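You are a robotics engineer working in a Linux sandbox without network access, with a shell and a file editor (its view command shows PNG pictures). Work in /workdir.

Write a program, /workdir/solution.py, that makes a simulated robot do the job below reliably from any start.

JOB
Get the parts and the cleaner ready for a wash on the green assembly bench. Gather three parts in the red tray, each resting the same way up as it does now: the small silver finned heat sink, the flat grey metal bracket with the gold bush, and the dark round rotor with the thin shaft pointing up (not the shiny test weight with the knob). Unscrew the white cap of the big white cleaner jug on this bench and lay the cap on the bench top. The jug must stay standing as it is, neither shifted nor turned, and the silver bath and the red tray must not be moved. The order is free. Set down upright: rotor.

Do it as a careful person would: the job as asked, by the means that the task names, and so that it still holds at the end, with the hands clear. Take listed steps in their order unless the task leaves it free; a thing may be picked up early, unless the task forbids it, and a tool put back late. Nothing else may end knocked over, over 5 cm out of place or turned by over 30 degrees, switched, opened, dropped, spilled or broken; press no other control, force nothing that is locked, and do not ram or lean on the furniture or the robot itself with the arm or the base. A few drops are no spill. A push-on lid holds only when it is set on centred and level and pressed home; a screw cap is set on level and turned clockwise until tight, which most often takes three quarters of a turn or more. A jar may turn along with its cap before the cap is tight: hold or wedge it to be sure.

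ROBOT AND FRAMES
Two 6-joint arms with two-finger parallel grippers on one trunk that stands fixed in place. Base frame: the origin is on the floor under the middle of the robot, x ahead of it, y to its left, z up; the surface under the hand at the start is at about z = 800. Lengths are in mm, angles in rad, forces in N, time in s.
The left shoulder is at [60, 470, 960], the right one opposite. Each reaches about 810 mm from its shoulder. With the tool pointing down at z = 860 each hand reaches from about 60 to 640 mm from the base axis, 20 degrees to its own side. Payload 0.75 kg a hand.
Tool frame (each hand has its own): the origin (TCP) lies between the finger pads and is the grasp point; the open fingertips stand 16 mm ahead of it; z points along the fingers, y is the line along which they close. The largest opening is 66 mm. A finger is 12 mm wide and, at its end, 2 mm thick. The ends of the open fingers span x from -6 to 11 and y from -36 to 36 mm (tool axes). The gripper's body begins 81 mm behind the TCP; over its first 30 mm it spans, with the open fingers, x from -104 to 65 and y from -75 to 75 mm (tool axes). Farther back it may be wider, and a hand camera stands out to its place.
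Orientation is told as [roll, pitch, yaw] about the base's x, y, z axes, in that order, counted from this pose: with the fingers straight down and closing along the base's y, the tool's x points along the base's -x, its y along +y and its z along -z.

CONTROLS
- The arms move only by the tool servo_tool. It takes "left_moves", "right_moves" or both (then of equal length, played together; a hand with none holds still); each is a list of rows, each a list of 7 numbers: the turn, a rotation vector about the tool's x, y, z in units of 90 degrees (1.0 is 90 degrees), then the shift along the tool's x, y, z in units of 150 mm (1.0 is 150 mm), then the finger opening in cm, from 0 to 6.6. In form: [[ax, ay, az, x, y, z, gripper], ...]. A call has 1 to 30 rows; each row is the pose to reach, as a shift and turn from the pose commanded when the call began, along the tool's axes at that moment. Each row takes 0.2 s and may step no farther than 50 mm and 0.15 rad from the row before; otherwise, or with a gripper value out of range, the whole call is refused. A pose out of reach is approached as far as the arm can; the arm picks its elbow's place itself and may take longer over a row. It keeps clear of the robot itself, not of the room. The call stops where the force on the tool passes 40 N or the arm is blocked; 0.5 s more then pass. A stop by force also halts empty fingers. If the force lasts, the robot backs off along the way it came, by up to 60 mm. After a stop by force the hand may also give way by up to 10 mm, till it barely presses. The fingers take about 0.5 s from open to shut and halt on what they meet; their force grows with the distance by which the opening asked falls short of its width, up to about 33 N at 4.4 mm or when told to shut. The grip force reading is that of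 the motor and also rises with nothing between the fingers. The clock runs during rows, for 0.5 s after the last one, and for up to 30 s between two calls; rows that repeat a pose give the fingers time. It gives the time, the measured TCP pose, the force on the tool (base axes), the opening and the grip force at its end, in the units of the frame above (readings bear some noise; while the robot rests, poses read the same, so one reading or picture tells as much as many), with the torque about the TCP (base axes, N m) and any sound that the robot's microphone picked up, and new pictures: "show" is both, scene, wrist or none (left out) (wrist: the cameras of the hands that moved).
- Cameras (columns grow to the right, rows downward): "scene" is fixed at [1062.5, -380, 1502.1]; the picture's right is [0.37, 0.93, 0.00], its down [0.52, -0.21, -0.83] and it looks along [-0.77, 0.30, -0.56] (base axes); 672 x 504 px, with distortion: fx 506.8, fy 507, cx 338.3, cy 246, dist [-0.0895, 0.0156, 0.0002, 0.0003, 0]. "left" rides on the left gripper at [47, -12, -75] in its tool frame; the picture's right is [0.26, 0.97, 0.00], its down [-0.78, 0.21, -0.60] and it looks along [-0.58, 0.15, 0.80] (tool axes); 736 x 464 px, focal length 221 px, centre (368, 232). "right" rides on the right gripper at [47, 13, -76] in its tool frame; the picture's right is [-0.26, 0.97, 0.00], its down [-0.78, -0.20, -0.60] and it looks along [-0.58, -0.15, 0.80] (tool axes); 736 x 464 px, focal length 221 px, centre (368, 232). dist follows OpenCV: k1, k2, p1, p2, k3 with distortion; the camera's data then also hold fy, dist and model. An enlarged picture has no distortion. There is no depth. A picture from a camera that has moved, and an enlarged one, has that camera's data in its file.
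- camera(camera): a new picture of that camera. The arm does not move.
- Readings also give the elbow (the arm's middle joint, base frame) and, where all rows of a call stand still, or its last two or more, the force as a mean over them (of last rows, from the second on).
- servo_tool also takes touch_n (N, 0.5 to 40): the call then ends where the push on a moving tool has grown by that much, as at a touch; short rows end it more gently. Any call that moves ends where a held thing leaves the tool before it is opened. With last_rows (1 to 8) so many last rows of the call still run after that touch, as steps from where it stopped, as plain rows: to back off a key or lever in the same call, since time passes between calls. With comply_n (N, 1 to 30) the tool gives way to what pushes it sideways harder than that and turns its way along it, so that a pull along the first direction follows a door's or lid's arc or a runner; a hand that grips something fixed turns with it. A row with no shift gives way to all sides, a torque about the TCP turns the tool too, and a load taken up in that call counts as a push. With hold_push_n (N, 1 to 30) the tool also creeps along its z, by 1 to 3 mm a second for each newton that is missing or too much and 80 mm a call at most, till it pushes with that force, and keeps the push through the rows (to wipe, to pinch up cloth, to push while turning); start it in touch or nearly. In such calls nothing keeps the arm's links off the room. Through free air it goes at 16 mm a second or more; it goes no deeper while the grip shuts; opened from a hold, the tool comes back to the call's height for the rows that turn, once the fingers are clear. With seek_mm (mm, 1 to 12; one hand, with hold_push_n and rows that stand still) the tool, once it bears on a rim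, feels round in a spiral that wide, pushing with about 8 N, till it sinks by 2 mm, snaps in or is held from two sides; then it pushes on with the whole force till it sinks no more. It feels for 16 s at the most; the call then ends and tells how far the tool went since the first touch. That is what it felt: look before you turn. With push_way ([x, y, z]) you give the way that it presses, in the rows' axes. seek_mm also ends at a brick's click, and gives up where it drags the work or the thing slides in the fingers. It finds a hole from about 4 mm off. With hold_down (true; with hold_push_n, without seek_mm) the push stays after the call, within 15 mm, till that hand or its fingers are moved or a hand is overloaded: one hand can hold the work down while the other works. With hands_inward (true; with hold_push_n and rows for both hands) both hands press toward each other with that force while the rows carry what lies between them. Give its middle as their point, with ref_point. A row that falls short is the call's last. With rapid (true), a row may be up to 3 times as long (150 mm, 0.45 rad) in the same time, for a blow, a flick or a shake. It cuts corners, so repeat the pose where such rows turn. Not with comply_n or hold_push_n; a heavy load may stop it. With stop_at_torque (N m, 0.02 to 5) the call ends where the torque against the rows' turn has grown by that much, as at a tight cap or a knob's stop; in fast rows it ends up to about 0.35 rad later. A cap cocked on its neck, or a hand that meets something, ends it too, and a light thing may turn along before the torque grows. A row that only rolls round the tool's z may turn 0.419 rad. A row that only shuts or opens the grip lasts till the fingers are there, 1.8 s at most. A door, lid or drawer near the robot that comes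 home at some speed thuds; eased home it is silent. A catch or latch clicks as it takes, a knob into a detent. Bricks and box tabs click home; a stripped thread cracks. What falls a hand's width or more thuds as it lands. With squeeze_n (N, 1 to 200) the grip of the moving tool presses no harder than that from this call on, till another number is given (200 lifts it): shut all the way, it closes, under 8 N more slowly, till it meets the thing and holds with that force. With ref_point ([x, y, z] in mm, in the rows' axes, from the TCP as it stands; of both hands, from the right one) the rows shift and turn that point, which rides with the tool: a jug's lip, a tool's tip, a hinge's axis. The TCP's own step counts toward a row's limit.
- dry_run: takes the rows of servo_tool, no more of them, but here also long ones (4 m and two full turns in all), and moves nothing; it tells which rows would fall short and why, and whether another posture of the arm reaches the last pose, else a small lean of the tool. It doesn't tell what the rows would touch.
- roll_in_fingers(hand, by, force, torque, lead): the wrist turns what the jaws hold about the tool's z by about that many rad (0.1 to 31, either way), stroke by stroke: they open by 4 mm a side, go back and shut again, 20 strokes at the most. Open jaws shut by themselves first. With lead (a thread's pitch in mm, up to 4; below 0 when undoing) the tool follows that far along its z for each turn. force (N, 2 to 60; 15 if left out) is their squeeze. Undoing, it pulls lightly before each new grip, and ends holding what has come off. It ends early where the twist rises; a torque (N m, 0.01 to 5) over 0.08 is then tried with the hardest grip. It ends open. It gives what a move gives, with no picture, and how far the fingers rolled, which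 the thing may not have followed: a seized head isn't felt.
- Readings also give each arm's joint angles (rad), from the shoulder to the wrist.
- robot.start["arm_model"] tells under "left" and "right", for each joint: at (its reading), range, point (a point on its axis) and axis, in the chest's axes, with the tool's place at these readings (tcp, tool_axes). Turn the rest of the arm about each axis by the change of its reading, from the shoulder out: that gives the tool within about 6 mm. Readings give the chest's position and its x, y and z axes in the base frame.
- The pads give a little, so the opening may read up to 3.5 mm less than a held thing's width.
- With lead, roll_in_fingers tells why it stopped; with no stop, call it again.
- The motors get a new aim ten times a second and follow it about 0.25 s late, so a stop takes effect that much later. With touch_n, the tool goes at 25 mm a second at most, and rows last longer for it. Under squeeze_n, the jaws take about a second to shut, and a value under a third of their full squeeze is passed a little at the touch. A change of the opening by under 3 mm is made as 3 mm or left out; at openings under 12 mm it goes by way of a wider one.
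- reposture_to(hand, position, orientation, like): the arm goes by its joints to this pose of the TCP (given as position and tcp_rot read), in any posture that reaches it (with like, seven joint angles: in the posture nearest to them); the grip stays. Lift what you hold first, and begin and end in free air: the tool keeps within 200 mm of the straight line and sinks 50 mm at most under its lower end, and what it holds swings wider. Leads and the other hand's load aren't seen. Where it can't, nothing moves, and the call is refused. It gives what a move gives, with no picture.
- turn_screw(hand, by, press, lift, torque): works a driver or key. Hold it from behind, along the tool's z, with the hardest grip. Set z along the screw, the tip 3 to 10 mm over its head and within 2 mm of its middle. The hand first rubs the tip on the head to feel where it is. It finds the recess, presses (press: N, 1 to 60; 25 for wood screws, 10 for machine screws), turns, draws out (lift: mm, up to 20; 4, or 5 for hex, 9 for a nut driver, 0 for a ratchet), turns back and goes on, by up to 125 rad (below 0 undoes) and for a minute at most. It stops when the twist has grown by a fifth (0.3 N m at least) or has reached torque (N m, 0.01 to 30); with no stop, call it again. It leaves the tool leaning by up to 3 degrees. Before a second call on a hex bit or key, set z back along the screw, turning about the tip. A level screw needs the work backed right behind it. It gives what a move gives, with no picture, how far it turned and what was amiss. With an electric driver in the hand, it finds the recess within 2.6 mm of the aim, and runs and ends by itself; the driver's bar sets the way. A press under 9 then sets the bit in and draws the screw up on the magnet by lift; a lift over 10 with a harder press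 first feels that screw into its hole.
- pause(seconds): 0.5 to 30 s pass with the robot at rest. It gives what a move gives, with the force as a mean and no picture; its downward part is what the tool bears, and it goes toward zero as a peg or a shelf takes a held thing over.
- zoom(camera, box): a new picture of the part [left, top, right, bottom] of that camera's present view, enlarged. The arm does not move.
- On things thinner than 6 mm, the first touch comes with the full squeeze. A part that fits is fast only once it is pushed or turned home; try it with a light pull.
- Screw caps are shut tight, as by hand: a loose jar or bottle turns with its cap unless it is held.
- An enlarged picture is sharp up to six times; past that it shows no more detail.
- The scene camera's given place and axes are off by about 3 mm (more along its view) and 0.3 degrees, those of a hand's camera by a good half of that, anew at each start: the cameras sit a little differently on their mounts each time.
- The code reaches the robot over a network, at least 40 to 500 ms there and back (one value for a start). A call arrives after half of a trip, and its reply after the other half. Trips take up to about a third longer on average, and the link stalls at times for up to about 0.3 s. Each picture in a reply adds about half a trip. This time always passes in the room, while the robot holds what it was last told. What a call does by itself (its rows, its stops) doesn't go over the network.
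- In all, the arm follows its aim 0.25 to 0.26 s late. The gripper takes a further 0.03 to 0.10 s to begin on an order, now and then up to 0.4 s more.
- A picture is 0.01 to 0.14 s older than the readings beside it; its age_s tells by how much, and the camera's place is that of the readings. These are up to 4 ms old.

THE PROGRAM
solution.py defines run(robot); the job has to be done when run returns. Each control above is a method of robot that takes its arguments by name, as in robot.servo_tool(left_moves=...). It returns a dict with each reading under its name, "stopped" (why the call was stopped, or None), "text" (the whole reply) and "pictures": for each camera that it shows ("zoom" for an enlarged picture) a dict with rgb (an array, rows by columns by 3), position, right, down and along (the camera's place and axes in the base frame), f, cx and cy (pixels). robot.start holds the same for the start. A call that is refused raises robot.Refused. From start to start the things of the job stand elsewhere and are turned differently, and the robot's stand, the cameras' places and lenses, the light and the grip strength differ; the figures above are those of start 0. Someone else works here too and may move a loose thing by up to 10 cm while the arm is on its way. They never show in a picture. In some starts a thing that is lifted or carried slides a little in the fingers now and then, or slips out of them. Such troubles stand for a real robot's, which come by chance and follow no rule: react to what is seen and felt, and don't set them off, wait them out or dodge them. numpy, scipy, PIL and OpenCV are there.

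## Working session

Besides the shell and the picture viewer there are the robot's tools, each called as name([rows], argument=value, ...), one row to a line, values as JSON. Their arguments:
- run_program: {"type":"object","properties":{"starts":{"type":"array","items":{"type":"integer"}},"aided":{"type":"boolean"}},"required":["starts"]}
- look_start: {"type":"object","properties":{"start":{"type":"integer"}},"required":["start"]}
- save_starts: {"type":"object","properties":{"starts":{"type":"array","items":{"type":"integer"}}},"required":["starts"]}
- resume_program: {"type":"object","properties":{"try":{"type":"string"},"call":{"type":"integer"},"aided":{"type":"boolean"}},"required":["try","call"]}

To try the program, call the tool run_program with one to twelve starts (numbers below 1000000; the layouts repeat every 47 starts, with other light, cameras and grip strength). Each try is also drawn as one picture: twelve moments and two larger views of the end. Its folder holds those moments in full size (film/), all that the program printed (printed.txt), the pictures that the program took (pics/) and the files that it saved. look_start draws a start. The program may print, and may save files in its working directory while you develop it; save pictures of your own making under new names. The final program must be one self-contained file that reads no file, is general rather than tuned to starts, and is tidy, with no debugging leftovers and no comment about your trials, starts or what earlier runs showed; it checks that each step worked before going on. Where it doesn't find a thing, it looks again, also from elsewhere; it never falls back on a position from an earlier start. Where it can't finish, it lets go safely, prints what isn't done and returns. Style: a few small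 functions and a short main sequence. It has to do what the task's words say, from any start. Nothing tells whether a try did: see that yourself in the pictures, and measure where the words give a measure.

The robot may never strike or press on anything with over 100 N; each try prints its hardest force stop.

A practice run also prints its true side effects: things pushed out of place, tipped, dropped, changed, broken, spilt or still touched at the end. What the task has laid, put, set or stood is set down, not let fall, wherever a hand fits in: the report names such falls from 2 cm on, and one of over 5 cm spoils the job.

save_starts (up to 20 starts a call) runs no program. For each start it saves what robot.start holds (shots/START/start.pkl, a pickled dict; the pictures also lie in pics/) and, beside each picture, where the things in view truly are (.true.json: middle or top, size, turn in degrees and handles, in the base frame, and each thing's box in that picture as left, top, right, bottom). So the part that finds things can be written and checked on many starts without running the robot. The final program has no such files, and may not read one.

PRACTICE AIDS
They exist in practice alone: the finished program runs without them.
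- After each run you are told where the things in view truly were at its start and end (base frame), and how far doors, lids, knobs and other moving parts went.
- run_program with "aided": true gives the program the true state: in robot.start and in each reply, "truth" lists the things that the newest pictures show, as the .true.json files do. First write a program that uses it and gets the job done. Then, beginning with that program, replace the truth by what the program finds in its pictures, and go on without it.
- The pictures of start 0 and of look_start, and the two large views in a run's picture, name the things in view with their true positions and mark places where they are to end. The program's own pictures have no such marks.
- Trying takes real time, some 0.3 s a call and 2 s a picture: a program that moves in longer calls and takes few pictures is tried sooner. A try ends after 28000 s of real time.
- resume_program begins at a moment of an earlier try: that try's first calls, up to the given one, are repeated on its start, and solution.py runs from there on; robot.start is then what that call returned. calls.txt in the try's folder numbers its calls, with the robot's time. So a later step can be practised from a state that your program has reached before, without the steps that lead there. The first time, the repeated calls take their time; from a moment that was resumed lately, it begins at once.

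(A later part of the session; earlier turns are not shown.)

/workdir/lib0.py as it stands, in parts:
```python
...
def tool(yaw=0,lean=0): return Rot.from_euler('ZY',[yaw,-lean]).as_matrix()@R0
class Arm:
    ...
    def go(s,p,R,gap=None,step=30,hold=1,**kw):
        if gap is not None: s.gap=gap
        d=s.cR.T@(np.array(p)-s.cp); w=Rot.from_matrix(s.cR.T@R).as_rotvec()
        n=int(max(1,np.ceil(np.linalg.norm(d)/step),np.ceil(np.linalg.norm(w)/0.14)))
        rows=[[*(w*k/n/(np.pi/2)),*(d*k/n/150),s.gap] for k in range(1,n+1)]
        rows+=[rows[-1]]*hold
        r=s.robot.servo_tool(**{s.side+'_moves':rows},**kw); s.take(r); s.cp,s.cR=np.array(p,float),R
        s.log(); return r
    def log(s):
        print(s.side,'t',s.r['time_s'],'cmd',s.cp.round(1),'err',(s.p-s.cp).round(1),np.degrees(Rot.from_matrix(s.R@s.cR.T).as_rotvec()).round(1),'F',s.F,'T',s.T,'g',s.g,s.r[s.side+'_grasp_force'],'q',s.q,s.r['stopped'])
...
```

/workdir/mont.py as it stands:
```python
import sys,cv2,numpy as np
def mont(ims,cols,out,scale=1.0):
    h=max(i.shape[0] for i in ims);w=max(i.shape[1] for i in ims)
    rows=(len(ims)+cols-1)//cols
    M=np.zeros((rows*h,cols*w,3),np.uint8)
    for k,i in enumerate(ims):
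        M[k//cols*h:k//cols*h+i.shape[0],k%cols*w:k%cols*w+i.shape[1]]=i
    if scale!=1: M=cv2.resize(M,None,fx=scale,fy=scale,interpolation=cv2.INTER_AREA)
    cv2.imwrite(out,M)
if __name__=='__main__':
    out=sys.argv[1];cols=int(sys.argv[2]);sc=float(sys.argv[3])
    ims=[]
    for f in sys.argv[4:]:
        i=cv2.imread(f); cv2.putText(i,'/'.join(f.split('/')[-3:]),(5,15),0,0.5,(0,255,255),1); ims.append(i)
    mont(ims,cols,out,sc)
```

```bash
cd /workdir; d=$(ls -d runs/* | tail -1); cat $d/printed.txt; ls $d/pics | grep png | tr '\n' ' '
```

```text
left t 1.4 cmd [ 300.  470. 1200.] err [ 2.6 -0.4 -5.1] [-0.1  1.1 -0. ] F [5.8 1.2 3.2] T [-0.08  0.34 -0.04] g 66.1 0.2 q [ 0.002 -0.466  0.     1.581  0.     1.749  0.002] None
left t 3.5 cmd [ 344.  290. 1198.] err [-2.4  0.9  1. ] [ 0.4 -0.  -0.1] F [ -9.5   9.  -14.6] T [-0.23 -0.21 -0.13] g 66.1 0.0 q [ 0.681 -0.152  0.     1.297 -0.194  1.763  0.618] None
left t 5.0 cmd [ 404.  270. 1168.] err [-1.9  0.4  0.2] [ 0.2 -0.2  0. ] F [-18.5   9.3 -17.4] T [-0.11 -0.32  0.07] g 66.1 0.0 q [ 0.531  0.225  0.     0.901 -0.005  2.014  0.527] None
left t 6.0 cmd [ 405.9  269.6 1167.8] err [-1.9  0.6 -0.2] [ 0.3  0.1 -0. ] F [-19.2   9.7 -17.8] T [-0.14 -0.39  0.08] g 66.1 0.0 q [0.527 0.236 0.    0.888 0.    2.023 0.525] None
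left t 8.1 cmd [ 405.9  269.6 1167.8] err [-0.1  0.6 -0.1] [ 0.5  0.1 -0.1] F [-6.7  3.5 -4.3] T [ 0.05 -0.01  0.01] g 66.1 0.0 q [ 0.527  0.246  0.     0.873 -0.007  2.028  1.321] None
left t 11.3 cmd [ 405.9  269.6 1167.8] err [ 0.3 -0.2  0.2] [ 0.4 -0.   0.3] F [-11.7   6.5  -9. ] T [-0.07  0.   -0.01] g 66.1 0.1 q [ 0.527  0.248  0.     0.869 -0.007  2.03  -0.271] None
left t 12.3 cmd [ 404.  270. 1138.] err [  4.2  -0.4 -11.2] [1.3 1.4 0.1] F [ 19.2 -12.4  12.1] T [0.17 0.31 0.03] g 66.1 0.0 q [ 0.525  0.211  0.     1.072 -0.007  1.892 -0.276] None
left t 13.5 cmd [ 399.8  270.4 1149.2] err [  4.8   0.2 -12.2] [1.3 1.4 0.3] F [12.4 -5.9  4.8] T [0.15 0.14 0.02] g 66.1 0.0 q [ 0.525  0.182  0.     1.075  0.     1.885 -0.272] None
left t 14.8 cmd [ 404.  270. 1112.] err [  3.5  -1.  -10. ] [1.1 1.2 0.1] F [ 19.1 -10.5  10.9] T [ 0.11  0.34 -0.03] g 66.1 0.1 q [ 0.527  0.182  0.     1.199 -0.005  1.791 -0.276] None
left t 15.8 cmd [ 400.5  271.  1122. ] err [  4.   -1.7 -13.1] [ 1.3  1.8 -0. ] F [ 5.1 -3.1 -3.2] T [-0.06 -0.25  0.01] g 66.1 0.1 q [ 0.527  0.164  0.     1.197  0.002  1.792 -0.276] None
left t 16.8 cmd [ 400.   271.7 1125.1] err [  3.7  -2.  -10.4] [ 1.1  1.4 -0. ] F [16.6 -9.3  8.6] T [ 0.07  0.3  -0.08] g 66.1 0.1 q [ 0.529  0.148  0.     1.199 -0.002  1.785 -0.274] None
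left t 17.7 cmd [ 400.3  272.  1122.4] err [ 3.1 -2.8 -8.1] [ 0.7  0.8 -0.1] F [11.3 -6.6  4.7] T [ 0.   -0.12  0.05] g 66.1 0.1 q [ 0.529  0.148  0.     1.201  0.002  1.782 -0.274] None
left t 19.4 cmd [ 400.3  272.  1122.4] err [ 0.  -4.9 -8.2] [ 0.5  1.2 -0.7] F [ 2. -4. -1.] T [-0.29 -0.09 -0.03] g 43.7 22.5 q [ 0.534  0.145  0.     1.206  0.009  1.785 -0.276] None
   TRUTH [('cleaner jug', [449.0, 270.0, 997.0], 0.0, 0), ('cleaner jug cap', [404.0, 270.0, 1109.0], 0.0, 0)]
left t 20.8 cmd [ 400.3  272.  1122.6] err [-0.3 -5.  -8.1] [ 0.1  1.2 -1.4] F [-14.7   7.9 -17.5] T [-0.72 -0.25 -0.21] g 43.7 23.3 q [0.534 0.164 0.    1.18  0.009 1.819 0.012] None
   TRUTH [('cleaner jug', [449.0, 270.0, 997.0], 0.0, 0), ('cleaner jug cap', [404.0, 270.0, 1109.0], 16.0, 0)]
left t 22.2 cmd [ 400.3  272.  1122.8] err [-0.5 -5.2 -8.2] [ 0.2  1.3 -1. ] F [-15.7   5.8 -17. ] T [-0.8  -0.35 -0.13] g 44.0 23.2 q [0.534 0.166 0.    1.176 0.01  1.822 0.319] None
   TRUTH [('cleaner jug', [449.0, 270.0, 997.0], 0.0, 0), ('cleaner jug cap', [404.0, 270.0, 1109.0], 34.0, 0)]
left t 23.9 cmd [ 400.3  272.  1123. ] err [-0.4 -5.6 -8.1] [ 0.1  1.2 -0.9] F [ -7.7   1.  -12.6] T [-0.21 -0.29 -0.04] g 44.0 23.1 q [0.536 0.166 0.    1.175 0.009 1.822 0.822] None
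   TRUTH [('cleaner jug', [449.0, 270.0, 997.0], 0.0, 0), ('cleaner jug cap', [404.0, 270.0, 1109.0], 63.0, 0)]
left t 25.5 cmd [ 400.3  272.  1123.2] err [ 0.  -5.9 -7.7] [ 0.2  1.2 -1.2] F [ 2.1 -6.  -2.2] T [ 0.11  0.13 -0.07] g 43.7 22.9 q [0.536 0.168 0.    1.171 0.009 1.824 1.318] None
   TRUTH [('cleaner jug', [449.0, 270.0, 997.0], 0.0, 0), ('cleaner jug cap', [404.0, 270.0, 1110.0], 92.0, 0)]
left t 27.1 cmd [ 400.3  272.  1123.2] err [ 1.5 -1.5 -7.5] [ 0.8  1.1 -0.2] F [-2.9  1.7 -6.5] T [-0.25 -0.29 -0.04] g 57.7 0.0 q [ 0.529  0.166  0.     1.171 -0.002  1.827  1.323] None
left t 30.3 cmd [ 400.3  272.  1123.2] err [ 1.7 -1.4 -6.3] [0.6 0.9 0.1] F [ 3.2 -2.8  1.4] T [0.19 0.18 0.05] g 57.7 0.0 q [ 0.529  0.166  0.     1.166 -0.003  1.829 -0.271] None
left t 31.8 cmd [ 400.3  272.  1123.2] err [-0.4 -3.2 -6.1] [ 0.6  1.2 -0.3] F [-8.7  3.  -4.9] T [-0.31 -0.21 -0.06] g 44.5 22.5 q [ 0.532  0.166  0.     1.166  0.003  1.834 -0.272] None
   TRUTH [('cleaner jug', [449.0, 271.0, 997.0], -1.0, 0), ('cleaner jug cap', [404.0, 271.0, 1110.0], 93.0, 0)]
left t 35.0 cmd [ 400.3  272.  1123.4] err [-0.4 -5.5 -5.7] [ 0.1  1.1 -1. ] F [-11.4   3.  -10.6] T [-0.21 -0.16 -0.06] g 44.5 23.5 q [0.536 0.166 0.    1.164 0.009 1.829 1.321] None
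   TRUTH [('cleaner jug', [449.0, 271.0, 997.0], -1.0, 0), ('cleaner jug cap', [404.0, 271.0, 1111.0], -174.0, 0)]
left t 36.5 cmd [ 400.3  272.  1123.4] err [ 1.1 -2.  -4.8] [ 0.8  0.9 -0.2] F [-9.3  3.9 -9.4] T [-0.23 -0.27 -0.05] g 57.7 0.1 q [ 0.532  0.166  0.     1.161 -0.003  1.834  1.326] None
left t 39.6 cmd [ 400.3  272.  1123.4] err [ 2.2 -1.6 -7.1] [0.8 0.8 0.1] F [12.3 -7.3  8.4] T [0.11 0.3  0.03] g 57.7 0.0 q [ 0.531  0.166  0.     1.169 -0.005  1.824 -0.269] None
left t 41.2 cmd [ 400.3  272.  1123.4] err [ 0.6 -3.1 -7.4] [ 0.6  0.9 -0.2] F [ 8.1 -4.6  7. ] T [-0.19  0.69  0.06] g 43.4 22.5 q [ 0.534  0.166  0.     1.171 -0.002  1.826 -0.269] None
   TRUTH [('cleaner jug', [450.0, 271.0, 997.0], -1.0, 0), ('cleaner jug cap', [405.0, 272.0, 1111.0], -174.0, 0)]
left t 44.4 cmd [ 400.3  272.  1123.6] err [ 0.8 -4.1 -6.9] [ 0.4  0.9 -0.9] F [ 3.  -3.8 -0.4] T [ 0.18  0.37 -0.07] g 43.4 22.5 q [0.534 0.164 0.    1.169 0.002 1.824 1.319] None
   TRUTH [('cleaner jug', [450.0, 271.0, 997.0], -1.0, 0), ('cleaner jug cap', [405.0, 272.0, 1112.0], -82.0, 0)]
left t 46.0 cmd [ 400.3  272.  1123.6] err [ 1.7 -1.6 -6.6] [ 0.8  0.8 -0.1] F [-7.5  4.3 -8.4] T [-0.16 -0.31  0.06] g 57.4 0.1 q [ 0.531  0.164  0.     1.169 -0.003  1.827  1.328] None
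left t 49.2 cmd [ 400.3  272.  1123.6] err [ 2.5 -1.6 -6.8] [0.8 0.5 0.3] F [ 5.4 -2.8  2.8] T [-0.06  0.    0.01] g 57.4 0.1 q [ 0.531  0.164  0.     1.169 -0.009  1.822 -0.265] None
left t 50.8 cmd [ 400.3  272.  1123.6] err [ 1.  -2.9 -6.9] [ 0.6  0.7 -0.1] F [-1.8  0.3  0.2] T [-0.32 -0.09  0.06] g 44.2 22.3 q [ 0.532  0.164  0.     1.169 -0.003  1.824 -0.269] None
   TRUTH [('cleaner jug', [450.0, 272.0, 997.0], -1.0, 0), ('cleaner jug cap', [405.0, 273.0, 1112.0], -81.0, 0)]
left t 54.0 cmd [ 400.3  272.  1123.8] err [ 0.7 -3.2 -6.6] [ 0.5  0.8 -0.7] F [-2.2 -0.1 -8. ] T [ 0.06  0.08 -0.07] g 44.2 22.3 q [0.532 0.164 0.    1.169 0.002 1.826 1.318] None
   TRUTH [('cleaner jug', [450.0, 272.0, 997.0], -1.0, 0), ('cleaner jug cap', [405.0, 273.0, 1113.0], 12.0, 0)]
left t 55.6 cmd [ 400.3  272.  1123.8] err [ 0.8 -2.4 -6.2] [ 0.5  0.9 -0. ] F [-6.1  4.1 -8.8] T [-0.21 -0.24 -0.04] g 58.0 0.1 q [0.531 0.164 0.    1.168 0.002 1.827 1.33 ] None
left t 58.8 cmd [ 400.3  272.  1123.8] err [ 1.8 -1.  -5.5] [0.8 0.5 0.5] F [-2.   1.5 -2.9] T [-0.05  0.07 -0.03] g 58.0 0.0 q [ 0.531  0.164  0.     1.166 -0.009  1.827 -0.265] None
left t 60.4 cmd [ 400.3  272.  1123.8] err [ 0.8 -1.9 -5.3] [ 0.7  0.7 -0. ] F [-1.8  0.  -0.1] T [-0.16 -0.17  0.04] g 44.2 23.0 q [ 0.532  0.164  0.     1.166 -0.005  1.829 -0.269] None
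   TRUTH [('cleaner jug', [450.0, 272.0, 997.0], -2.0, 0), ('cleaner jug cap', [405.0, 273.0, 1113.0], 13.0, 0)]
left t 63.7 cmd [ 400.3  272.  1124. ] err [ 0.8 -3.2 -5.3] [ 0.4  0.6 -0.6] F [ 6.9 -5.7  5.5] T [ 0.26  0.32 -0.05] g 44.2 22.7 q [0.534 0.164 0.    1.164 0.    1.827 1.321] None
   TRUTH [('cleaner jug', [450.0, 272.0, 997.0], -2.0, 0), ('cleaner jug cap', [405.0, 273.0, 1114.0], 104.0, 0)]
left t 65.3 cmd [ 400.3  272.  1124. ] err [ 1.5 -2.3 -5.4] [ 0.4  0.7 -0.3] F [ 8.8 -5.5  7. ] T [ 0.07  0.16 -0.03] g 58.0 0.1 q [0.531 0.162 0.    1.166 0.    1.827 1.323] None
left t 68.5 cmd [ 400.3  272.  1124. ] err [ 1.9 -1.5 -5.4] [0.4 0.6 0.3] F [-2.5  1.  -4.2] T [-0.22 -0.24 -0.01] g 58.0 0.0 q [ 0.527  0.162  0.     1.166  0.     1.827 -0.267] None
left t 70.0 cmd [ 400.3  272.  1124. ] err [ 1.5 -1.9 -5.3] [0.3 0.8 0.1] F [-4.6  2.5 -1.1] T [-0.02  0.02  0.06] g 43.7 22.9 q [ 0.529  0.164  0.     1.164  0.002  1.829 -0.271] None
   TRUTH [('cleaner jug', [450.0, 272.0, 997.0], -2.0, 0), ('cleaner jug cap', [405.0, 274.0, 1114.0], 104.0, 0)]
left t 73.3 cmd [ 400.3  272.  1124.2] err [ 1.5 -2.1 -4.8] [ 0.3  0.7 -0.2] F [-2.1  0.2  0. ] T [ 0.07 -0.01 -0.01] g 43.7 22.7 q [0.529 0.164 0.    1.162 0.003 1.829 1.323] None
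   TRUTH [('cleaner jug', [450.0, 272.0, 997.0], -2.0, 0), ('cleaner jug cap', [405.0, 274.0, 1115.0], -163.0, 1)]
left t 74.5 cmd [ 400.3  272.  1164.2] err [-0.9  1.2  1.3] [0.2 0.  0.1] F [-17.3   9.5 -16.4] T [-0.25 -0.24 -0.02] g 43.1 22.1 q [ 0.527  0.204  0.     0.942 -0.002  1.997  1.326] None
   TRUTH [('cleaner jug', [450.0, 272.0, 997.0], -2.0, 0), ('cleaner jug cap', [402.0, 276.0, 1161.0], -161.0, 1)]
time_s: 74.5
left_position: [399.4, 273.2, 1165.5]
left_tcp_rot: [0.002, -0.002, 0.801]
left_force: [-17.3, 9.5, -16.4]
left_wrist_torque: [-0.25, -0.24, -0.02]
left_finger_gap: 43.1
left_grasp_force: 22.1
left_joint angles: [0.527, 0.204, 0.0, 0.942, -0.002, 1.997, 1.326]
left_elbow: [162.9, 410.0, 1242.0]
right_position: [300.1, -469.9, 1158.3]
right_tcp_rot: [0.0, 0.01, 0.002]
right_force: [-0.2, -0.5, 0.2]
right_wrist_torque: [-0.02, 0.02, 0.01]
right_finger_gap: 66.1
right_grasp_force: 0.1
right_joint angles: [0.0, -0.335, 0.0, 1.583, 0.0, 1.904, -0.002]
right_elbow: [18.1, -470.0, 1263.0]
left joints allow a turn about the tool's z of: [4.363, -1.571]
chest position: [-0.1, -0.0, 960.0]
chest axes: [[1.0, 0.0, 0.0], [0.0, 1.0, 0.0], [0.0, 0.0, 1.0]]
000_left.png 000_right.png 000_scene.png 002_left.png 002_scene.png 005_left.png 006_left.png 007_left.png 011_left.png 017_left.png 018_scene.png 019_scene.png 020_scene.png 021_scene.png 022_scene.png 025_scene.png 026_scene.png 029_scene.png 030_scene.png 033_scene.png 034_scene.png 037_scene.png 038_scene.png 041_scene.png 042_scene.png 043_left.png 043_scene.png 
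```

```bash
cd /workdir; d=$(ls -d runs/* | tail -1); python3 mont.py v/a.png 3 0.9 $d/pics/{002,005,006,007,011,017,043}_left.png $d/pics/{018,043}_scene.png
```

```text
(no output)
```

View /workdir/v/a.png

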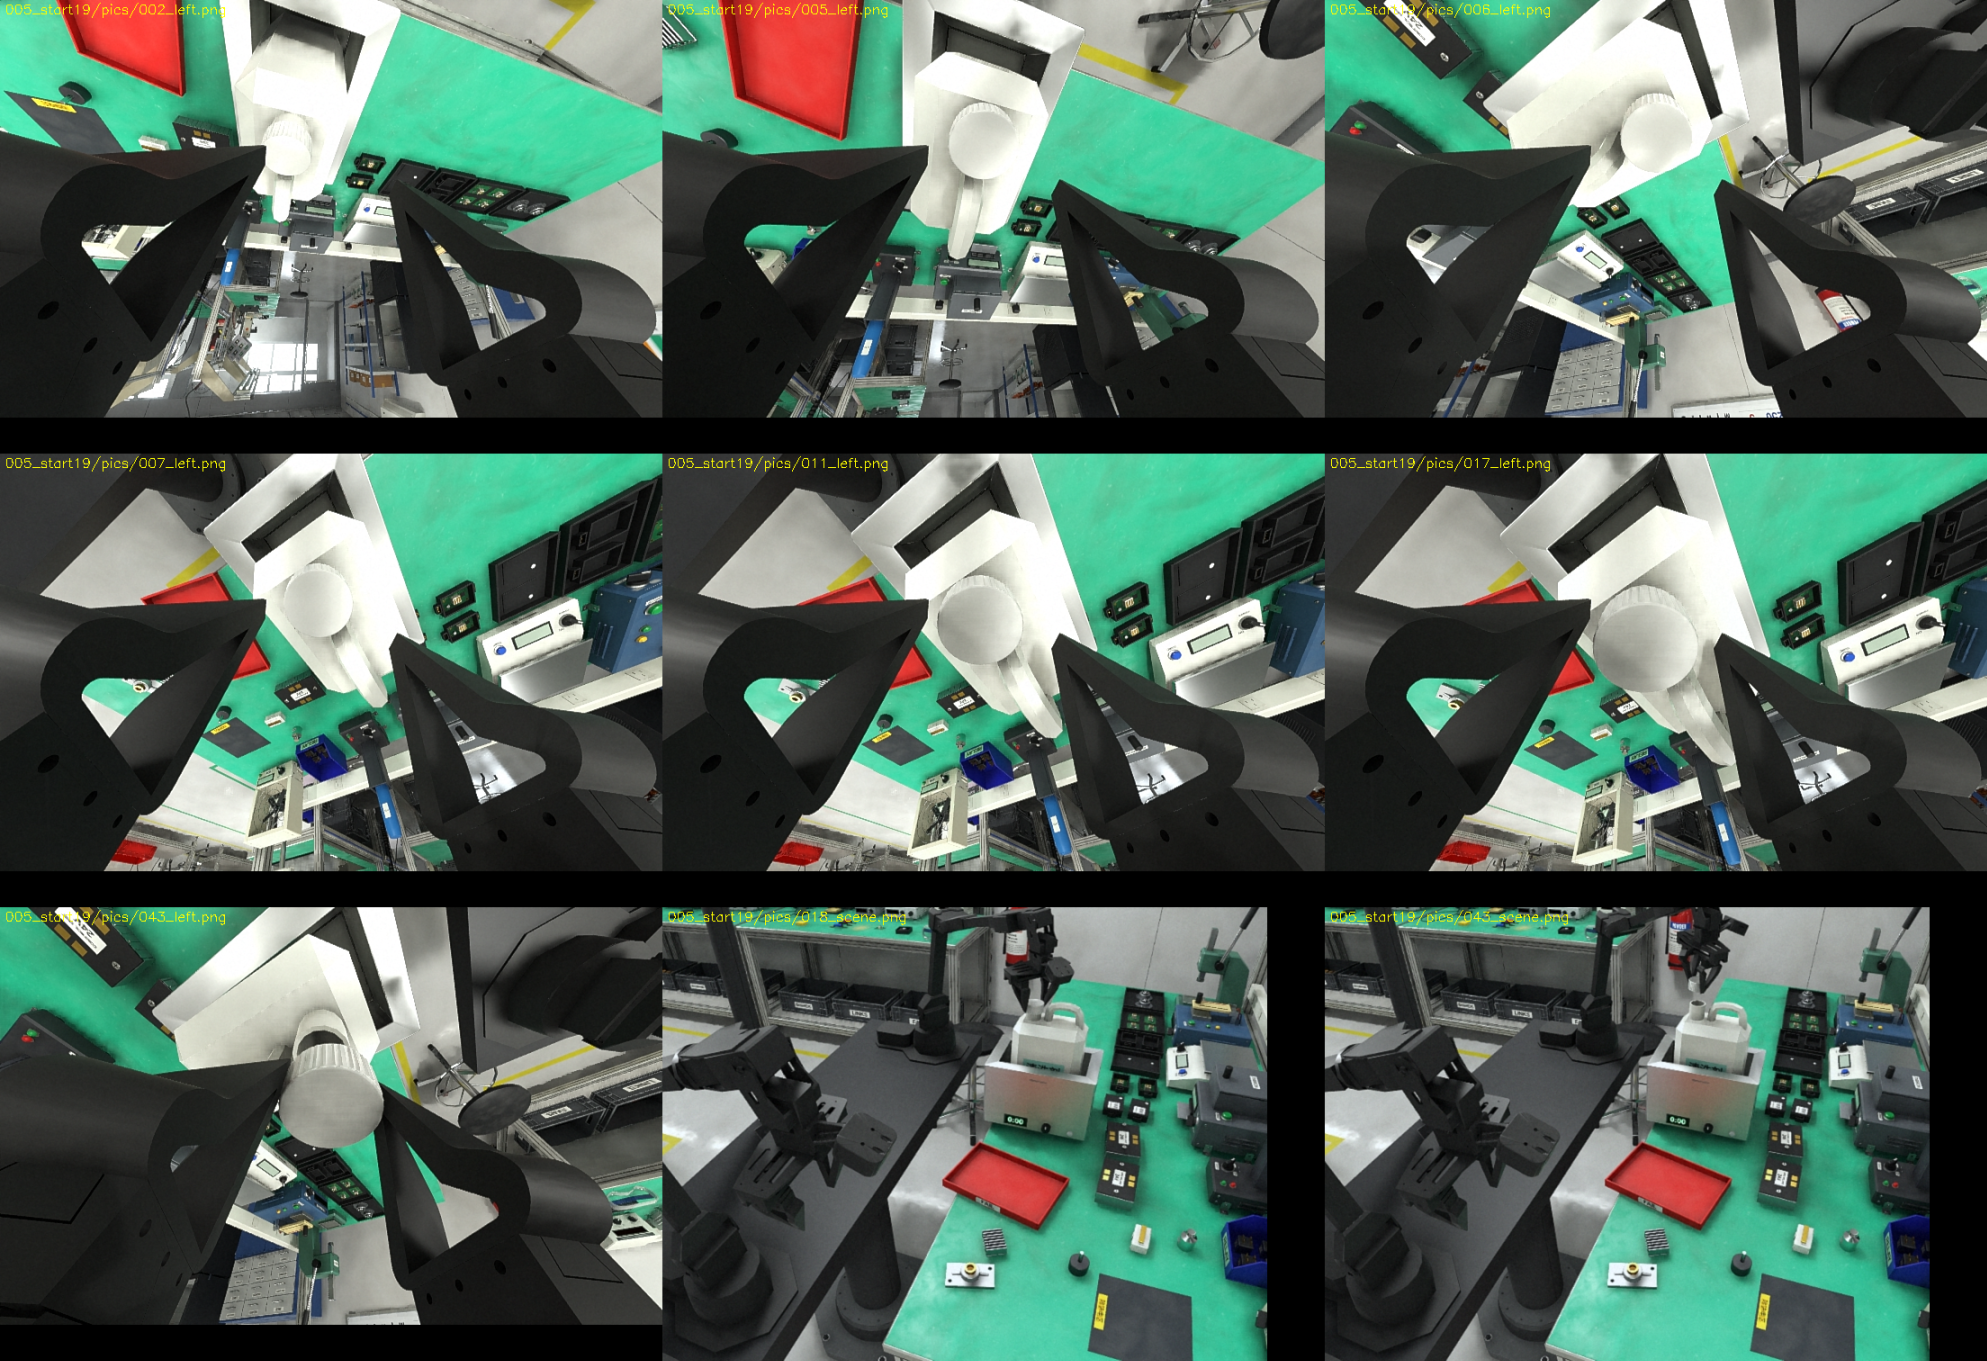

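```bash
cd /workdir; cat > kin.py <<'E'
import numpy as np
from scipy.spatial.transform import Rotation as Rot
def fk(model,q,chest=(0,0,960)):
    p=np.array(model['tcp'],float); R=np.array(model['tool_axes']).T
    for j in range(6,-1,-1):
        a=np.array(model['axis'][j],float)
        if not a.any(): continue
        T=Rot.from_rotvec(a/np.linalg.norm(a)*(q[j]-model['at'][j])).as_matrix(); o=np.array(model['point'][j])
        p=o+T@(p-o); R=T@R
    return p+chest,R
def ik(model,p,R,q):
    from scipy.optimize import least_squares
    def res(x):
        a,B=fk(model,x); return np.r_[a-p,200*Rot.from_matrix(B@R.T).as_rotvec(),x[2]]
    return least_squares(res,q).x
E
cat lib0.py > solution.py; cat >> solution.py <<'E'
def run(robot):
    np.set_printoptions(suppress=True,linewidth=200)
    rng=np.random.default_rng(int(robot.start['pictures']['scene']['f']))
    R=Arm(robot,'right'); log=[]
    for i in range(14):
        az=rng.uniform(0,.8); r=rng.uniform(300,640); lean=0 if r<540 else .55
        p=np.array([60+r*np.cos(az),-470+r*np.sin(az),rng.uniform(930,990)]); yaw=az+(rng.uniform(-1.5,1.5) if lean==0 else 0)
        R.go(p,tool(yaw,lean)); log.append((R.cp,R.cR,R.p,R.R,R.q,R.F))
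        for k in range(6):
            d=np.array([0,0,-12.]) if k<3 else rng.normal(size=3)*4
            if k==0: d*=0
            R.go(R.cp+d,R.cR,hold=4 if k==0 else 0); log.append((R.cp,R.cR,R.p,R.R,R.q,R.F))
    pickle.dump((robot.start['arm_model'],log),open('log.pkl','wb'))
E
```

```text
(no output)
```

run_program(starts=[19,3,7], aided=true)

```text
start 19: the program ran to its end; ended at 111 s after 98 calls; force stops 0; side effects: none; picture: runs/006_start19/film.png
truly, at the start (base frame, mm): heat sink middle [451.0, -191.0, 811.0], turned 117.0 degrees; tray middle [429.0, -20.0, 811.0], turned -14.0 degrees; bracket middle [429.0, -275.0, 811.0], turned 17.0 degrees; magnet rotor middle [619.0, -192.0, 825.0], turned -12.0 degrees; cleaner jug middle [449.0, 269.0, 997.0], turned 0.0 degrees; assembly bench top top [704.0, 450.0, 800.0], turned -90.0 degrees; cleaner jug cap middle [404.0, 270.0, 1108.0], turned 0.0 degrees; ultrasonic bath middle [445.0, 273.0, 890.0], turned 0.0 degrees; bracket bush middle [429.0, -275.0, 823.0], slid to 0.0 (shut 0.0, open 8.0)
truly, at the end (base frame, mm): heat sink middle [451.0, -191.0, 811.0], turned 117.0 degrees; tray middle [429.0, -20.0, 811.0], turned -14.0 degrees; bracket middle [429.0, -275.0, 811.0], turned 17.0 degrees; magnet rotor middle [619.0, -192.0, 825.0], turned -12.0 degrees; cleaner jug middle [449.0, 269.0, 997.0], turned 0.0 degrees; assembly bench top top [704.0, 450.0, 800.0], turned -90.0 degrees; bracket bush middle [429.0, -275.0, 823.0], slid to 0.0 (shut 0.0, open 8.0); cleaner jug cap middle [404.0, 270.0, 1108.0], turned 0.0 degrees; connector pin row middle [730.0, -90.0, 826.0], slid to 0.0 (shut 0.0, open 6.0); connector middle [730.0, -90.0, 811.0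], turned -96.0 degrees; control unit lid middle [670.0, 51.0, 832.0], turned to -0.0 degrees (shut 0.0, open 110.0); control unit middle [670.0, 51.0, 815.0], turned -93.0 degrees; test weight middle [820.0, -70.0, 822.0], turned -90.0 degrees; ultrasonic bath timer knob middle [479.0, 176.0, 832.0], turned to 0.0 degrees (shut 0.0, open 270.0); ultrasonic bath middle [445.0, 273.0, 890.0], turned 0.0 degrees; control unit lid middle [670.0, 201.0, 832.0], turned to -0.0 degrees (shut 0.0, open 110.0)
truly, parts that move: bracket bush slides from 0 (shut) to 8 (open) mm: 0 at the start, 0 to 0 on the way, 0 at the end; connector pin row slides from 0 (shut) to 6 (open) mm: 0 at the start, 0 to 0 on the way, 0 at the end; control unit lid turns from 0 (shut) to 110 (open) degrees: -0 at the start, -0 to -0 on the way, -0 at the end; ultrasonic bath timer knob turns from 0 (shut) to 270 (open) degrees: 0 at the start, 0 to 0 on the way, 0 at the end; ultrasonic bath power button slides from 0 (shut) to 2 (open) mm: -0 at the start, -0 to -0 on the way, -0 at the end; ioniser power switch turns from 0 (shut) to 90 (open) degrees: 0 at the start, 0 to 0 on the way, 0 at the end; ioniser rotor turns from 0 (shut) to 360 (open) degrees: -0 at the start, -0 to -0 on the way, -0 at the end; control unit lid turns from 0 (shut) to 110 (open) degrees: -0 at the start, -0 to -0 on the way, -0 at the end
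38  0.305  0.     1.553  0.     1.307 -0.981] None
right t 99.0 cmd [ 485.3 -411.3  951.4] err [ 0.4 -0.1 -7.8] [-0.2  1.4  0.3] F [13.4  1.6  0.4] T [0.06 0.21 0.03] g 66.1 0.0 q [ 0.138  0.304  0.     1.555 -0.002  1.306 -0.977] None
right t 99.8 cmd [ 485.3 -411.3  939.4] err [ 0.4 -0.1 -2.9] [-0.1  0.7  0.2] F [13.7  1.1  4.1] T [-0.02  0.45 -0.02] g 66.1 0.0 q [ 0.138  0.304  0.     1.578 -0.002  1.272 -0.976] None
right t 100.5 cmd [ 485.3 -411.3  927.4] err [1.6 0.2 3.1] [-0.1 -0.2  0.2] F [5.3 1.3 5.4] T [-0.01  0.43  0.01] g 66.1 0.0 q [ 0.138  0.304  0.     1.599 -0.002  1.236 -0.976] None
right t 101.3 cmd [ 480.9 -423.9  921.8] err [ 1.3  2.3 -0.4] [-0.1  0.4  0.1] F [10.4  2.9  4.8] T [-0.02  0.42 -0.1 ] g 66.1 0.0 q [ 0.115  0.304  0.     1.634 -0.002  1.213 -0.997] None
right t 102.1 cmd [ 480.2 -422.6  922.4] err [ 1.   0.7 -2.4] [-0.1  0.6  0.1] F [11.9  2.5  3.3] T [-0.01  0.39 -0.04] g 66.1 0.1 q [ 0.115  0.304  0.     1.637 -0.002  1.211 -0.997] None
right t 102.8 cmd [ 482.9 -425.9  922.4] err [-1.6  2.1 -2.4] [-0.1  0.6  0.1] F [-11.8  -0.7  -2.8] T [ 0.02  0.03 -0.06] g 66.1 0.1 q [ 0.11   0.304  0.     1.637 -0.002  1.211 -1.002] None
right t 105.6 cmd [ 520.8 -134.3  946.7] err [-0.3 -4.4 -0.4] [-0.7  0.5  0.3] F [-10.7  -9.9   1.8] T [-0.22  0.43 -0.03] g 66.1 0.0 q [ 0.623  0.429  0.     1.445  0.002  0.733 -0.014] None
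right t 107.2 cmd [ 520.8 -134.3  946.7] err [ 0.1 -3.8  0.3] [-0.7  0.4  0.2] F [-8.4 -7.1  2.1] T [-0.23  0.39  0.03] g 66.1 0.0 q [ 0.623  0.429  0.     1.443  0.002  0.73  -0.012] None
right t 108.0 cmd [ 520.8 -134.3  934.7] err [ 3.3 -1.7  6.9] [-0.2 -0.3  0.2] F [3.  0.6 6.7] T [-0.23  0.43  0.02] g 66.1 0.1 q [ 0.623  0.442  0.     1.447  0.002  0.702 -0.012] None
right t 108.7 cmd [ 520.8 -134.3  922.7] err [ 3.  -1.5  6.9] [-0.2 -0.3  0.2] F [3.  1.5 6.6] T [-0.22  0.37 -0.01] g 66.1 0.0 q [ 0.625  0.456  0.     1.468  0.     0.667 -0.012] None
right t 109.5 cmd [ 519.4 -139.9  925.3] err [ 2.1  1.1 -3. ] [-0.7  0.4  0.3] F [9.1 7.1 4.6] T [-0.3   0.25  0.  ] g 66.1 0.1 q [ 0.621  0.459  0.     1.484  0.003  0.663 -0.017] None
right t 110.3 cmd [ 512.6 -137.   928.9] err [  2.6  -2.3 -14.2] [-1.3  1.2  0.2] F [16.  10.   0.2] T [-0.21  0.42 -0.03] g 66.1 0.1 q [ 0.63   0.457  0.     1.504 -0.003  0.66  -0.005] None
right t 111.1 cmd [ 510.1 -135.3  930.7] err [  2.5  -2.6 -16.8] [-1.4  1.3  0.2] F [16.8 10.2 -2.3] T [ 0.03  0.13 -0.04] g 66.1 0.1 q [ 0.635  0.457  0.     1.508 -0.009  0.66   0.003] None

start 3: the program ran to its end; ended at 131 s after 98 calls; force stops 0; side effects: none; picture: runs/006_start3/film.png
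truly, at the start (base frame, mm): heat sink middle [401.0, -349.0, 811.0], turned -156.0 degrees; tray middle [478.0, 27.0, 811.0], turned 180.0 degrees; bracket middle [559.0, -241.0, 811.0], turned -22.0 degrees; magnet rotor middle [615.0, -116.0, 825.0], turned 161.0 degrees; cleaner jug middle [449.0, 261.0, 997.0], turned 0.0 degrees; assembly bench top top [704.0, 450.0, 800.0], turned -90.0 degrees; cleaner jug cap middle [404.0, 261.0, 1108.0], turned 0.0 degrees; ultrasonic bath middle [445.0, 265.0, 890.0], turned 0.0 degrees
truly, at the end (base frame, mm): heat sink middle [401.0, -349.0, 811.0], turned -156.0 degrees; tray middle [478.0, 27.0, 811.0], turned 180.0 degrees; bracket middle [559.0, -241.0, 811.0], turned -22.0 degrees; magnet rotor middle [615.0, -116.0, 825.0], turned 161.0 degrees; cleaner jug middle [449.0, 261.0, 997.0], turned 0.0 degrees; assembly bench top top [704.0, 450.0, 800.0], turned -90.0 degrees; control unit screw middle [668.0, -3.0, 835.0], slid to 6.0 (shut 0.0, open 6.0); bracket bush middle [559.0, -241.0, 823.0], slid to 0.0 (shut 0.0, open 8.0); control unit lid middle [670.0, 43.0, 832.0], turned to -0.0 degrees (shut 0.0, open 110.0); control unit middle [670.0, 43.0, 815.0], turned -93.0 degrees; connector pin row middle [730.0, -90.0, 826.0], slid to 0.0 (shut 0.0, open 6.0); cleaner jug cap middle [404.0, 261.0, 1108.0], turned 0.0 degrees; connector middle [730.0, -90.0, 811.0], turned -96.0 degrees; ultrasonic bath timer knob middle [479.0, 168.0, 832.0], turned to 0.0 degrees (shut 0.0, open 270.0); ultrasonic bath power button middle [539.0, 174.0, 826.0], slid to -0.0 (shut 0.0, open 2.0); control unit screw middle [673.0, 147.0, 841.0], slid to 0.0 (shut 0.0, open 6.0)
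truly, parts that move: bracket bush slides from 0 (shut) to 8 (open) mm: 0 at the start, 0 to 0 on the way, 0 at the end; control unit screw slides from 0 (shut) to 6 (open) mm: 6 at the start, 0 to 6 on the way, 0 at the end; ultrasonic bath timer knob turns from 0 (shut) to 270 (open) degrees: 0 at the start, 0 to 0 on the way, 0 at the end; control unit lid turns from 0 (shut) to 110 (open) degrees: -0 at the start, -0 to -0 on the way, -0 at the end; connector pin row slides from 0 (shut) to 6 (open) mm: 0 at the start, 0 to 0 on the way, 0 at the end; ultrasonic bath power button slides from 0 (shut) to 2 (open) mm: -0 at the start, -0 to -0 on the way, -0 at the end; ioniser power switch turns from 0 (shut) to 90 (open) degrees: 0 at the start, 0 to 0 on the way, 0 at the end; ioniser rotor turns from 0 (shut) to 360 (open) degrees: -0 at the start, -0 to -0 on the way, -0 at the end
34 -0.07] g 66.0 0.0 q [ 0.183  0.258  0.     1.597  0.002  1.311 -0.173] None
right t 116.0 cmd [ 468.8 -396.2  962. ] err [  1.    2.3 -11.4] [-0.1  1.5 -0.1] F [17.1  4.1 -1.1] T [ 0.15 -0.11 -0.07] g 66.0 0.1 q [ 0.183  0.257  0.     1.599  0.002  1.311 -0.173] None
right t 117.0 cmd [ 468.8 -396.2  950. ] err [ 0.2  0.3 -6.2] [-0.1  1.1 -0.1] F [13.7  3.4  3. ] T [ 0.05  0.37 -0.1 ] g 66.0 0.0 q [ 0.178  0.257  0.     1.625  0.002  1.279 -0.176] None
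right t 117.9 cmd [ 468.8 -396.2  938. ] err [ 0.   0.1 -1.6] [ 0.1  0.5 -0.1] F [9.1 2.4 3.1] T [ 0.02  0.32 -0.06] g 66.0 0.0 q [ 0.178  0.257  0.     1.651  0.002  1.243 -0.178] None
right t 118.9 cmd [ 474.6 -397.2  937.2] err [-3.5  0.4 -0. ] [ 0.1  0.1 -0.1] F [-16.   -0.1  -2.4] T [ 0.12 -0.08 -0.06] g 66.0 0.0 q [ 0.175  0.26   0.     1.642  0.002  1.243 -0.18 ] None
right t 119.9 cmd [ 474.  -400.6  934.9] err [-1.   1.1  2.4] [ 0.2 -0.2 -0.1] F [-1.2  0.4  3.8] T [ 0.04  0.35 -0.06] g 66.0 0.1 q [ 0.168  0.26   0.     1.642  0.002  1.237 -0.187] None
right t 120.9 cmd [ 473.1 -400.1  933.9] err [0.6 0.4 3.2] [ 0.1 -0.4 -0.1] F [2.8 0.2 6.1] T [ 0.02  0.35 -0.02] g 66.0 0.0 q [ 0.168  0.26   0.     1.642  0.002  1.234 -0.187] None
right t 124.0 cmd [523.5 -78.3 961.5] err [-0.3 -3.8 -4.1] [-0.9  0.7 -0.2] F [-16.5 -14.8  -1.9] T [-0.09  0.24  0.01] g 66.0 0.1 q [ 0.696  0.553  0.     1.199  0.     0.86  -0.005] None
right t 125.8 cmd [523.5 -78.3 961.5] err [ 0.2 -2.5 -3.3] [-0.7  0.5 -0.1] F [-9.3 -8.3  0.8] T [-0.21  0.33  0.03] g 66.0 0.0 q [ 0.7    0.553  0.     1.199 -0.003  0.855 -0.002] None
right t 126.8 cmd [523.5 -78.3 949.5] err [ 1.3 -1.8  2.2] [-0.3  0.  -0. ] F [2.6 2.1 6.1] T [-0.16  0.32 -0.01] g 66.0 0.1 q [ 0.7    0.557  0.     1.218 -0.005  0.82  -0.002] None
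right t 127.7 cmd [523.5 -78.3 937.5] err [ 1.2 -1.8  2.1] [-0.3  0.  -0. ] F [2.7 1.5 6.1] T [-0.2   0.26 -0.01] g 66.0 0.1 q [ 0.7    0.567  0.     1.243 -0.005  0.785 -0.002] None
right t 128.7 cmd [523.8 -78.8 938.9] err [ 0.6 -1.3  0.1] [-0.3  0.  -0. ] F [0.8 0.1 3.1] T [0.   0.05 0.  ] g 66.0 0.0 q [ 0.7    0.567  0.     1.244 -0.005  0.785 -0.002] None
right t 129.7 cmd [525.1 -80.7 938.7] err [-0.5  0.3 -0. ] [-0.4 -0.  -0. ] F [-3.3 -1.1  2.7] T [-0.12  0.01 -0.03] g 66.0 0.2 q [ 0.698  0.567  0.     1.244 -0.005  0.784 -0.003] None
right t 130.6 cmd [524.1 -83.7 943.4] err [ 0.1  1.5 -7.2] [-0.7  0.3 -0. ] F [6.7 6.4 3.2] T [ 0.19 -0.32  0.  ] g 66.0 0.2 q [ 0.696  0.567  0.     1.25  -0.003  0.785 -0.005] None

start 7: the program ran to its end; ended at 108 s after 98 calls; force stops 0; side effects: none; picture: runs/006_start7/film.png
truly, at the start (base frame, mm): heat sink middle [523.0, -164.0, 811.0], turned -77.0 degrees; tray middle [455.0, 62.0, 811.0], turned 81.0 degrees; bracket middle [557.0, -311.0, 811.0], turned -115.0 degrees; magnet rotor middle [731.0, -336.0, 825.0], turned -173.0 degrees; cleaner jug middle [499.0, 294.0, 997.0], turned 0.0 degrees; assembly bench top top [754.0, 400.0, 800.0], turned -90.0 degrees; cleaner jug cap middle [454.0, 294.0, 1108.0], turned 0.0 degrees; ultrasonic bath middle [495.0, 298.0, 890.0], turned 0.0 degrees; bracket bush middle [557.0, -311.0, 823.0], slid to 0.0 (shut 0.0, open 8.0)
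truly, at the end (base frame, mm): heat sink middle [523.0, -164.0, 811.0], turned -77.0 degrees; tray middle [455.0, 62.0, 811.0], turned 81.0 degrees; bracket middle [557.0, -311.0, 811.0], turned -115.0 degrees; magnet rotor middle [731.0, -336.0, 825.0], turned -173.0 degrees; cleaner jug middle [499.0, 294.0, 997.0], turned 0.0 degrees; assembly bench top top [754.0, 400.0, 800.0], turned -90.0 degrees; bracket bush middle [557.0, -311.0, 823.0], slid to 0.0 (shut 0.0, open 8.0); cleaner jug cap middle [454.0, 294.0, 1108.0], turned 0.0 degrees; ultrasonic bath middle [495.0, 298.0, 890.0], turned 0.0 degrees
truly, parts that move: bracket bush slides from 0 (shut) to 8 (open) mm: 0 at the start, 0 to 0 on the way, 0 at the end; connector pin row slides from 0 (shut) to 6 (open) mm: 0 at the start, 0 to 0 on the way, 0 at the end; control unit lid turns from 0 (shut) to 110 (open) degrees: -0 at the start, -0 to -0 on the way, -0 at the end; ultrasonic bath timer knob turns from 0 (shut) to 270 (open) degrees: 0 at the start, 0 to 0 on the way, 0 at the end; ultrasonic bath power button slides from 0 (shut) to 2 (open) mm: -0 at the start, -0 to -0 on the way, -0 at the end; ioniser power switch turns from 0 (shut) to 90 (open) degrees: 0 at the start, 0 to 0 on the way, 0 at the end; control unit screw slides from 0 (shut) to 6 (open) mm: 0 at the start, 0 to 0 on the way, 0 at the end
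.749  0.501  0.     1.117 -0.007  1.529  0.016] None
right t 97.0 cmd [ 423.5 -131.6  982.5] err [-0.3 -2.3 -1.3] [-0.6 -0.1 -0.1] F [-14.7 -13.1  -7.1] T [ 0.34 -0.24  0.04] g 66.0 0.0 q [ 0.75   0.501  0.     1.115 -0.009  1.532  0.016] None
right t 97.8 cmd [ 423.5 -131.6  970.5] err [ 0.7 -1.4  1.9] [-0.5 -0.3 -0.1] F [3.1 2.3 6.5] T [-0.19  0.37 -0.02] g 66.0 0.1 q [ 0.75   0.506  0.     1.136 -0.009  1.503  0.016] None
right t 98.5 cmd [ 423.5 -131.6  958.5] err [ 0.4 -0.6  2.9] [-0.4 -0.3 -0.1] F [3.  2.3 5.7] T [-0.19  0.36  0.02] g 66.0 0.1 q [ 0.752  0.51   0.     1.166 -0.009  1.466  0.017] None
right t 99.3 cmd [ 419.3 -136.4  953.4] err [-0.3  0.2 -8.2] [-1.2  0.5 -0.1] F [10.7  8.9  3.9] T [-0.21  0.36  0.03] g 66.0 0.0 q [ 0.752  0.511  0.     1.22  -0.009  1.435  0.017] None
right t 100.1 cmd [ 419.7 -138.   955.7] err [ -0.8   1.3 -11. ] [-1.3  0.6 -0.2] F [ 3.4  3.7 -1.9] T [ 0.37 -0.24 -0.07] g 66.0 0.1 q [ 0.752  0.51   0.     1.222 -0.009  1.433  0.017] None
right t 100.8 cmd [ 412.5 -135.   959.6] err [  2.8   0.7 -15.4] [-1.5  0.8 -0.1] F [14.  12.2 -0.3] T [ 0.37 -0.26 -0.02] g 66.0 0.1 q [ 0.761  0.511  0.     1.223 -0.009  1.438  0.026] None
right t 102.8 cmd [ 369.9 -307.4  984.6] err [ 0.1  0.1 -6.4] [-1.1  1.2 -0. ] F [13.   8.4  2.2] T [-0.17  0.36 -0.05] g 66.0 0.2 q [ 0.487  0.024  0.     1.82  -0.007  1.326 -0.766] None
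right t 104.3 cmd [ 369.9 -307.4  984.6] err [-0.1 -0.1 -6.5] [-1.1  1.2 -0. ] F [11.6  8.3  1.5] T [-0.2   0.41 -0.02] g 66.0 0.0 q [ 0.487  0.023  0.     1.82  -0.007  1.325 -0.766] None
right t 105.1 cmd [ 369.9 -307.4  972.6] err [-0.6 -0.3 -2.7] [-0.8  0.8 -0. ] F [11.2  5.4  2.9] T [-0.14  0.37 -0.02] g 66.0 0.1 q [ 0.487  0.023  0.     1.848 -0.007  1.288 -0.766] None
right t 105.8 cmd [ 369.9 -307.4  960.6] err [-0.1 -0.1  2.2] [-0.4  0.   0. ] F [4.3 2.  4.9] T [-0.19  0.37  0.02] g 66.0 0.1 q [ 0.487  0.023  0.     1.873 -0.007  1.25  -0.766] None
right t 106.6 cmd [ 369.6 -306.4  955.6] err [ 0.  -1.1  3.5] [-0.3 -0.2  0. ] F [2.8 0.6 6.6] T [-0.19  0.39  0.02] g 66.0 0.1 q [ 0.487  0.024  0.     1.885 -0.007  1.232 -0.766] None
right t 107.4 cmd [ 367.5 -310.1  954.9] err [0.3 1.  1.4] [-0.5  0.2  0. ] F [5.  3.2 5.4] T [-0.18  0.41 -0.03] g 66.0 0.0 q [ 0.485  0.024  0.     1.897 -0.007  1.229 -0.768] None
right t 108.1 cmd [ 377.1 -312.2  953.9] err [-3.8 -2.1 -0.5] [-0.5  0.3  0. ] F [-10.7  -5.5  -1.5] T [-0.13  0.29 -0.02] g 66.0 0.0 q [ 0.464  0.037  0.     1.888 -0.007  1.225 -0.789] None
```

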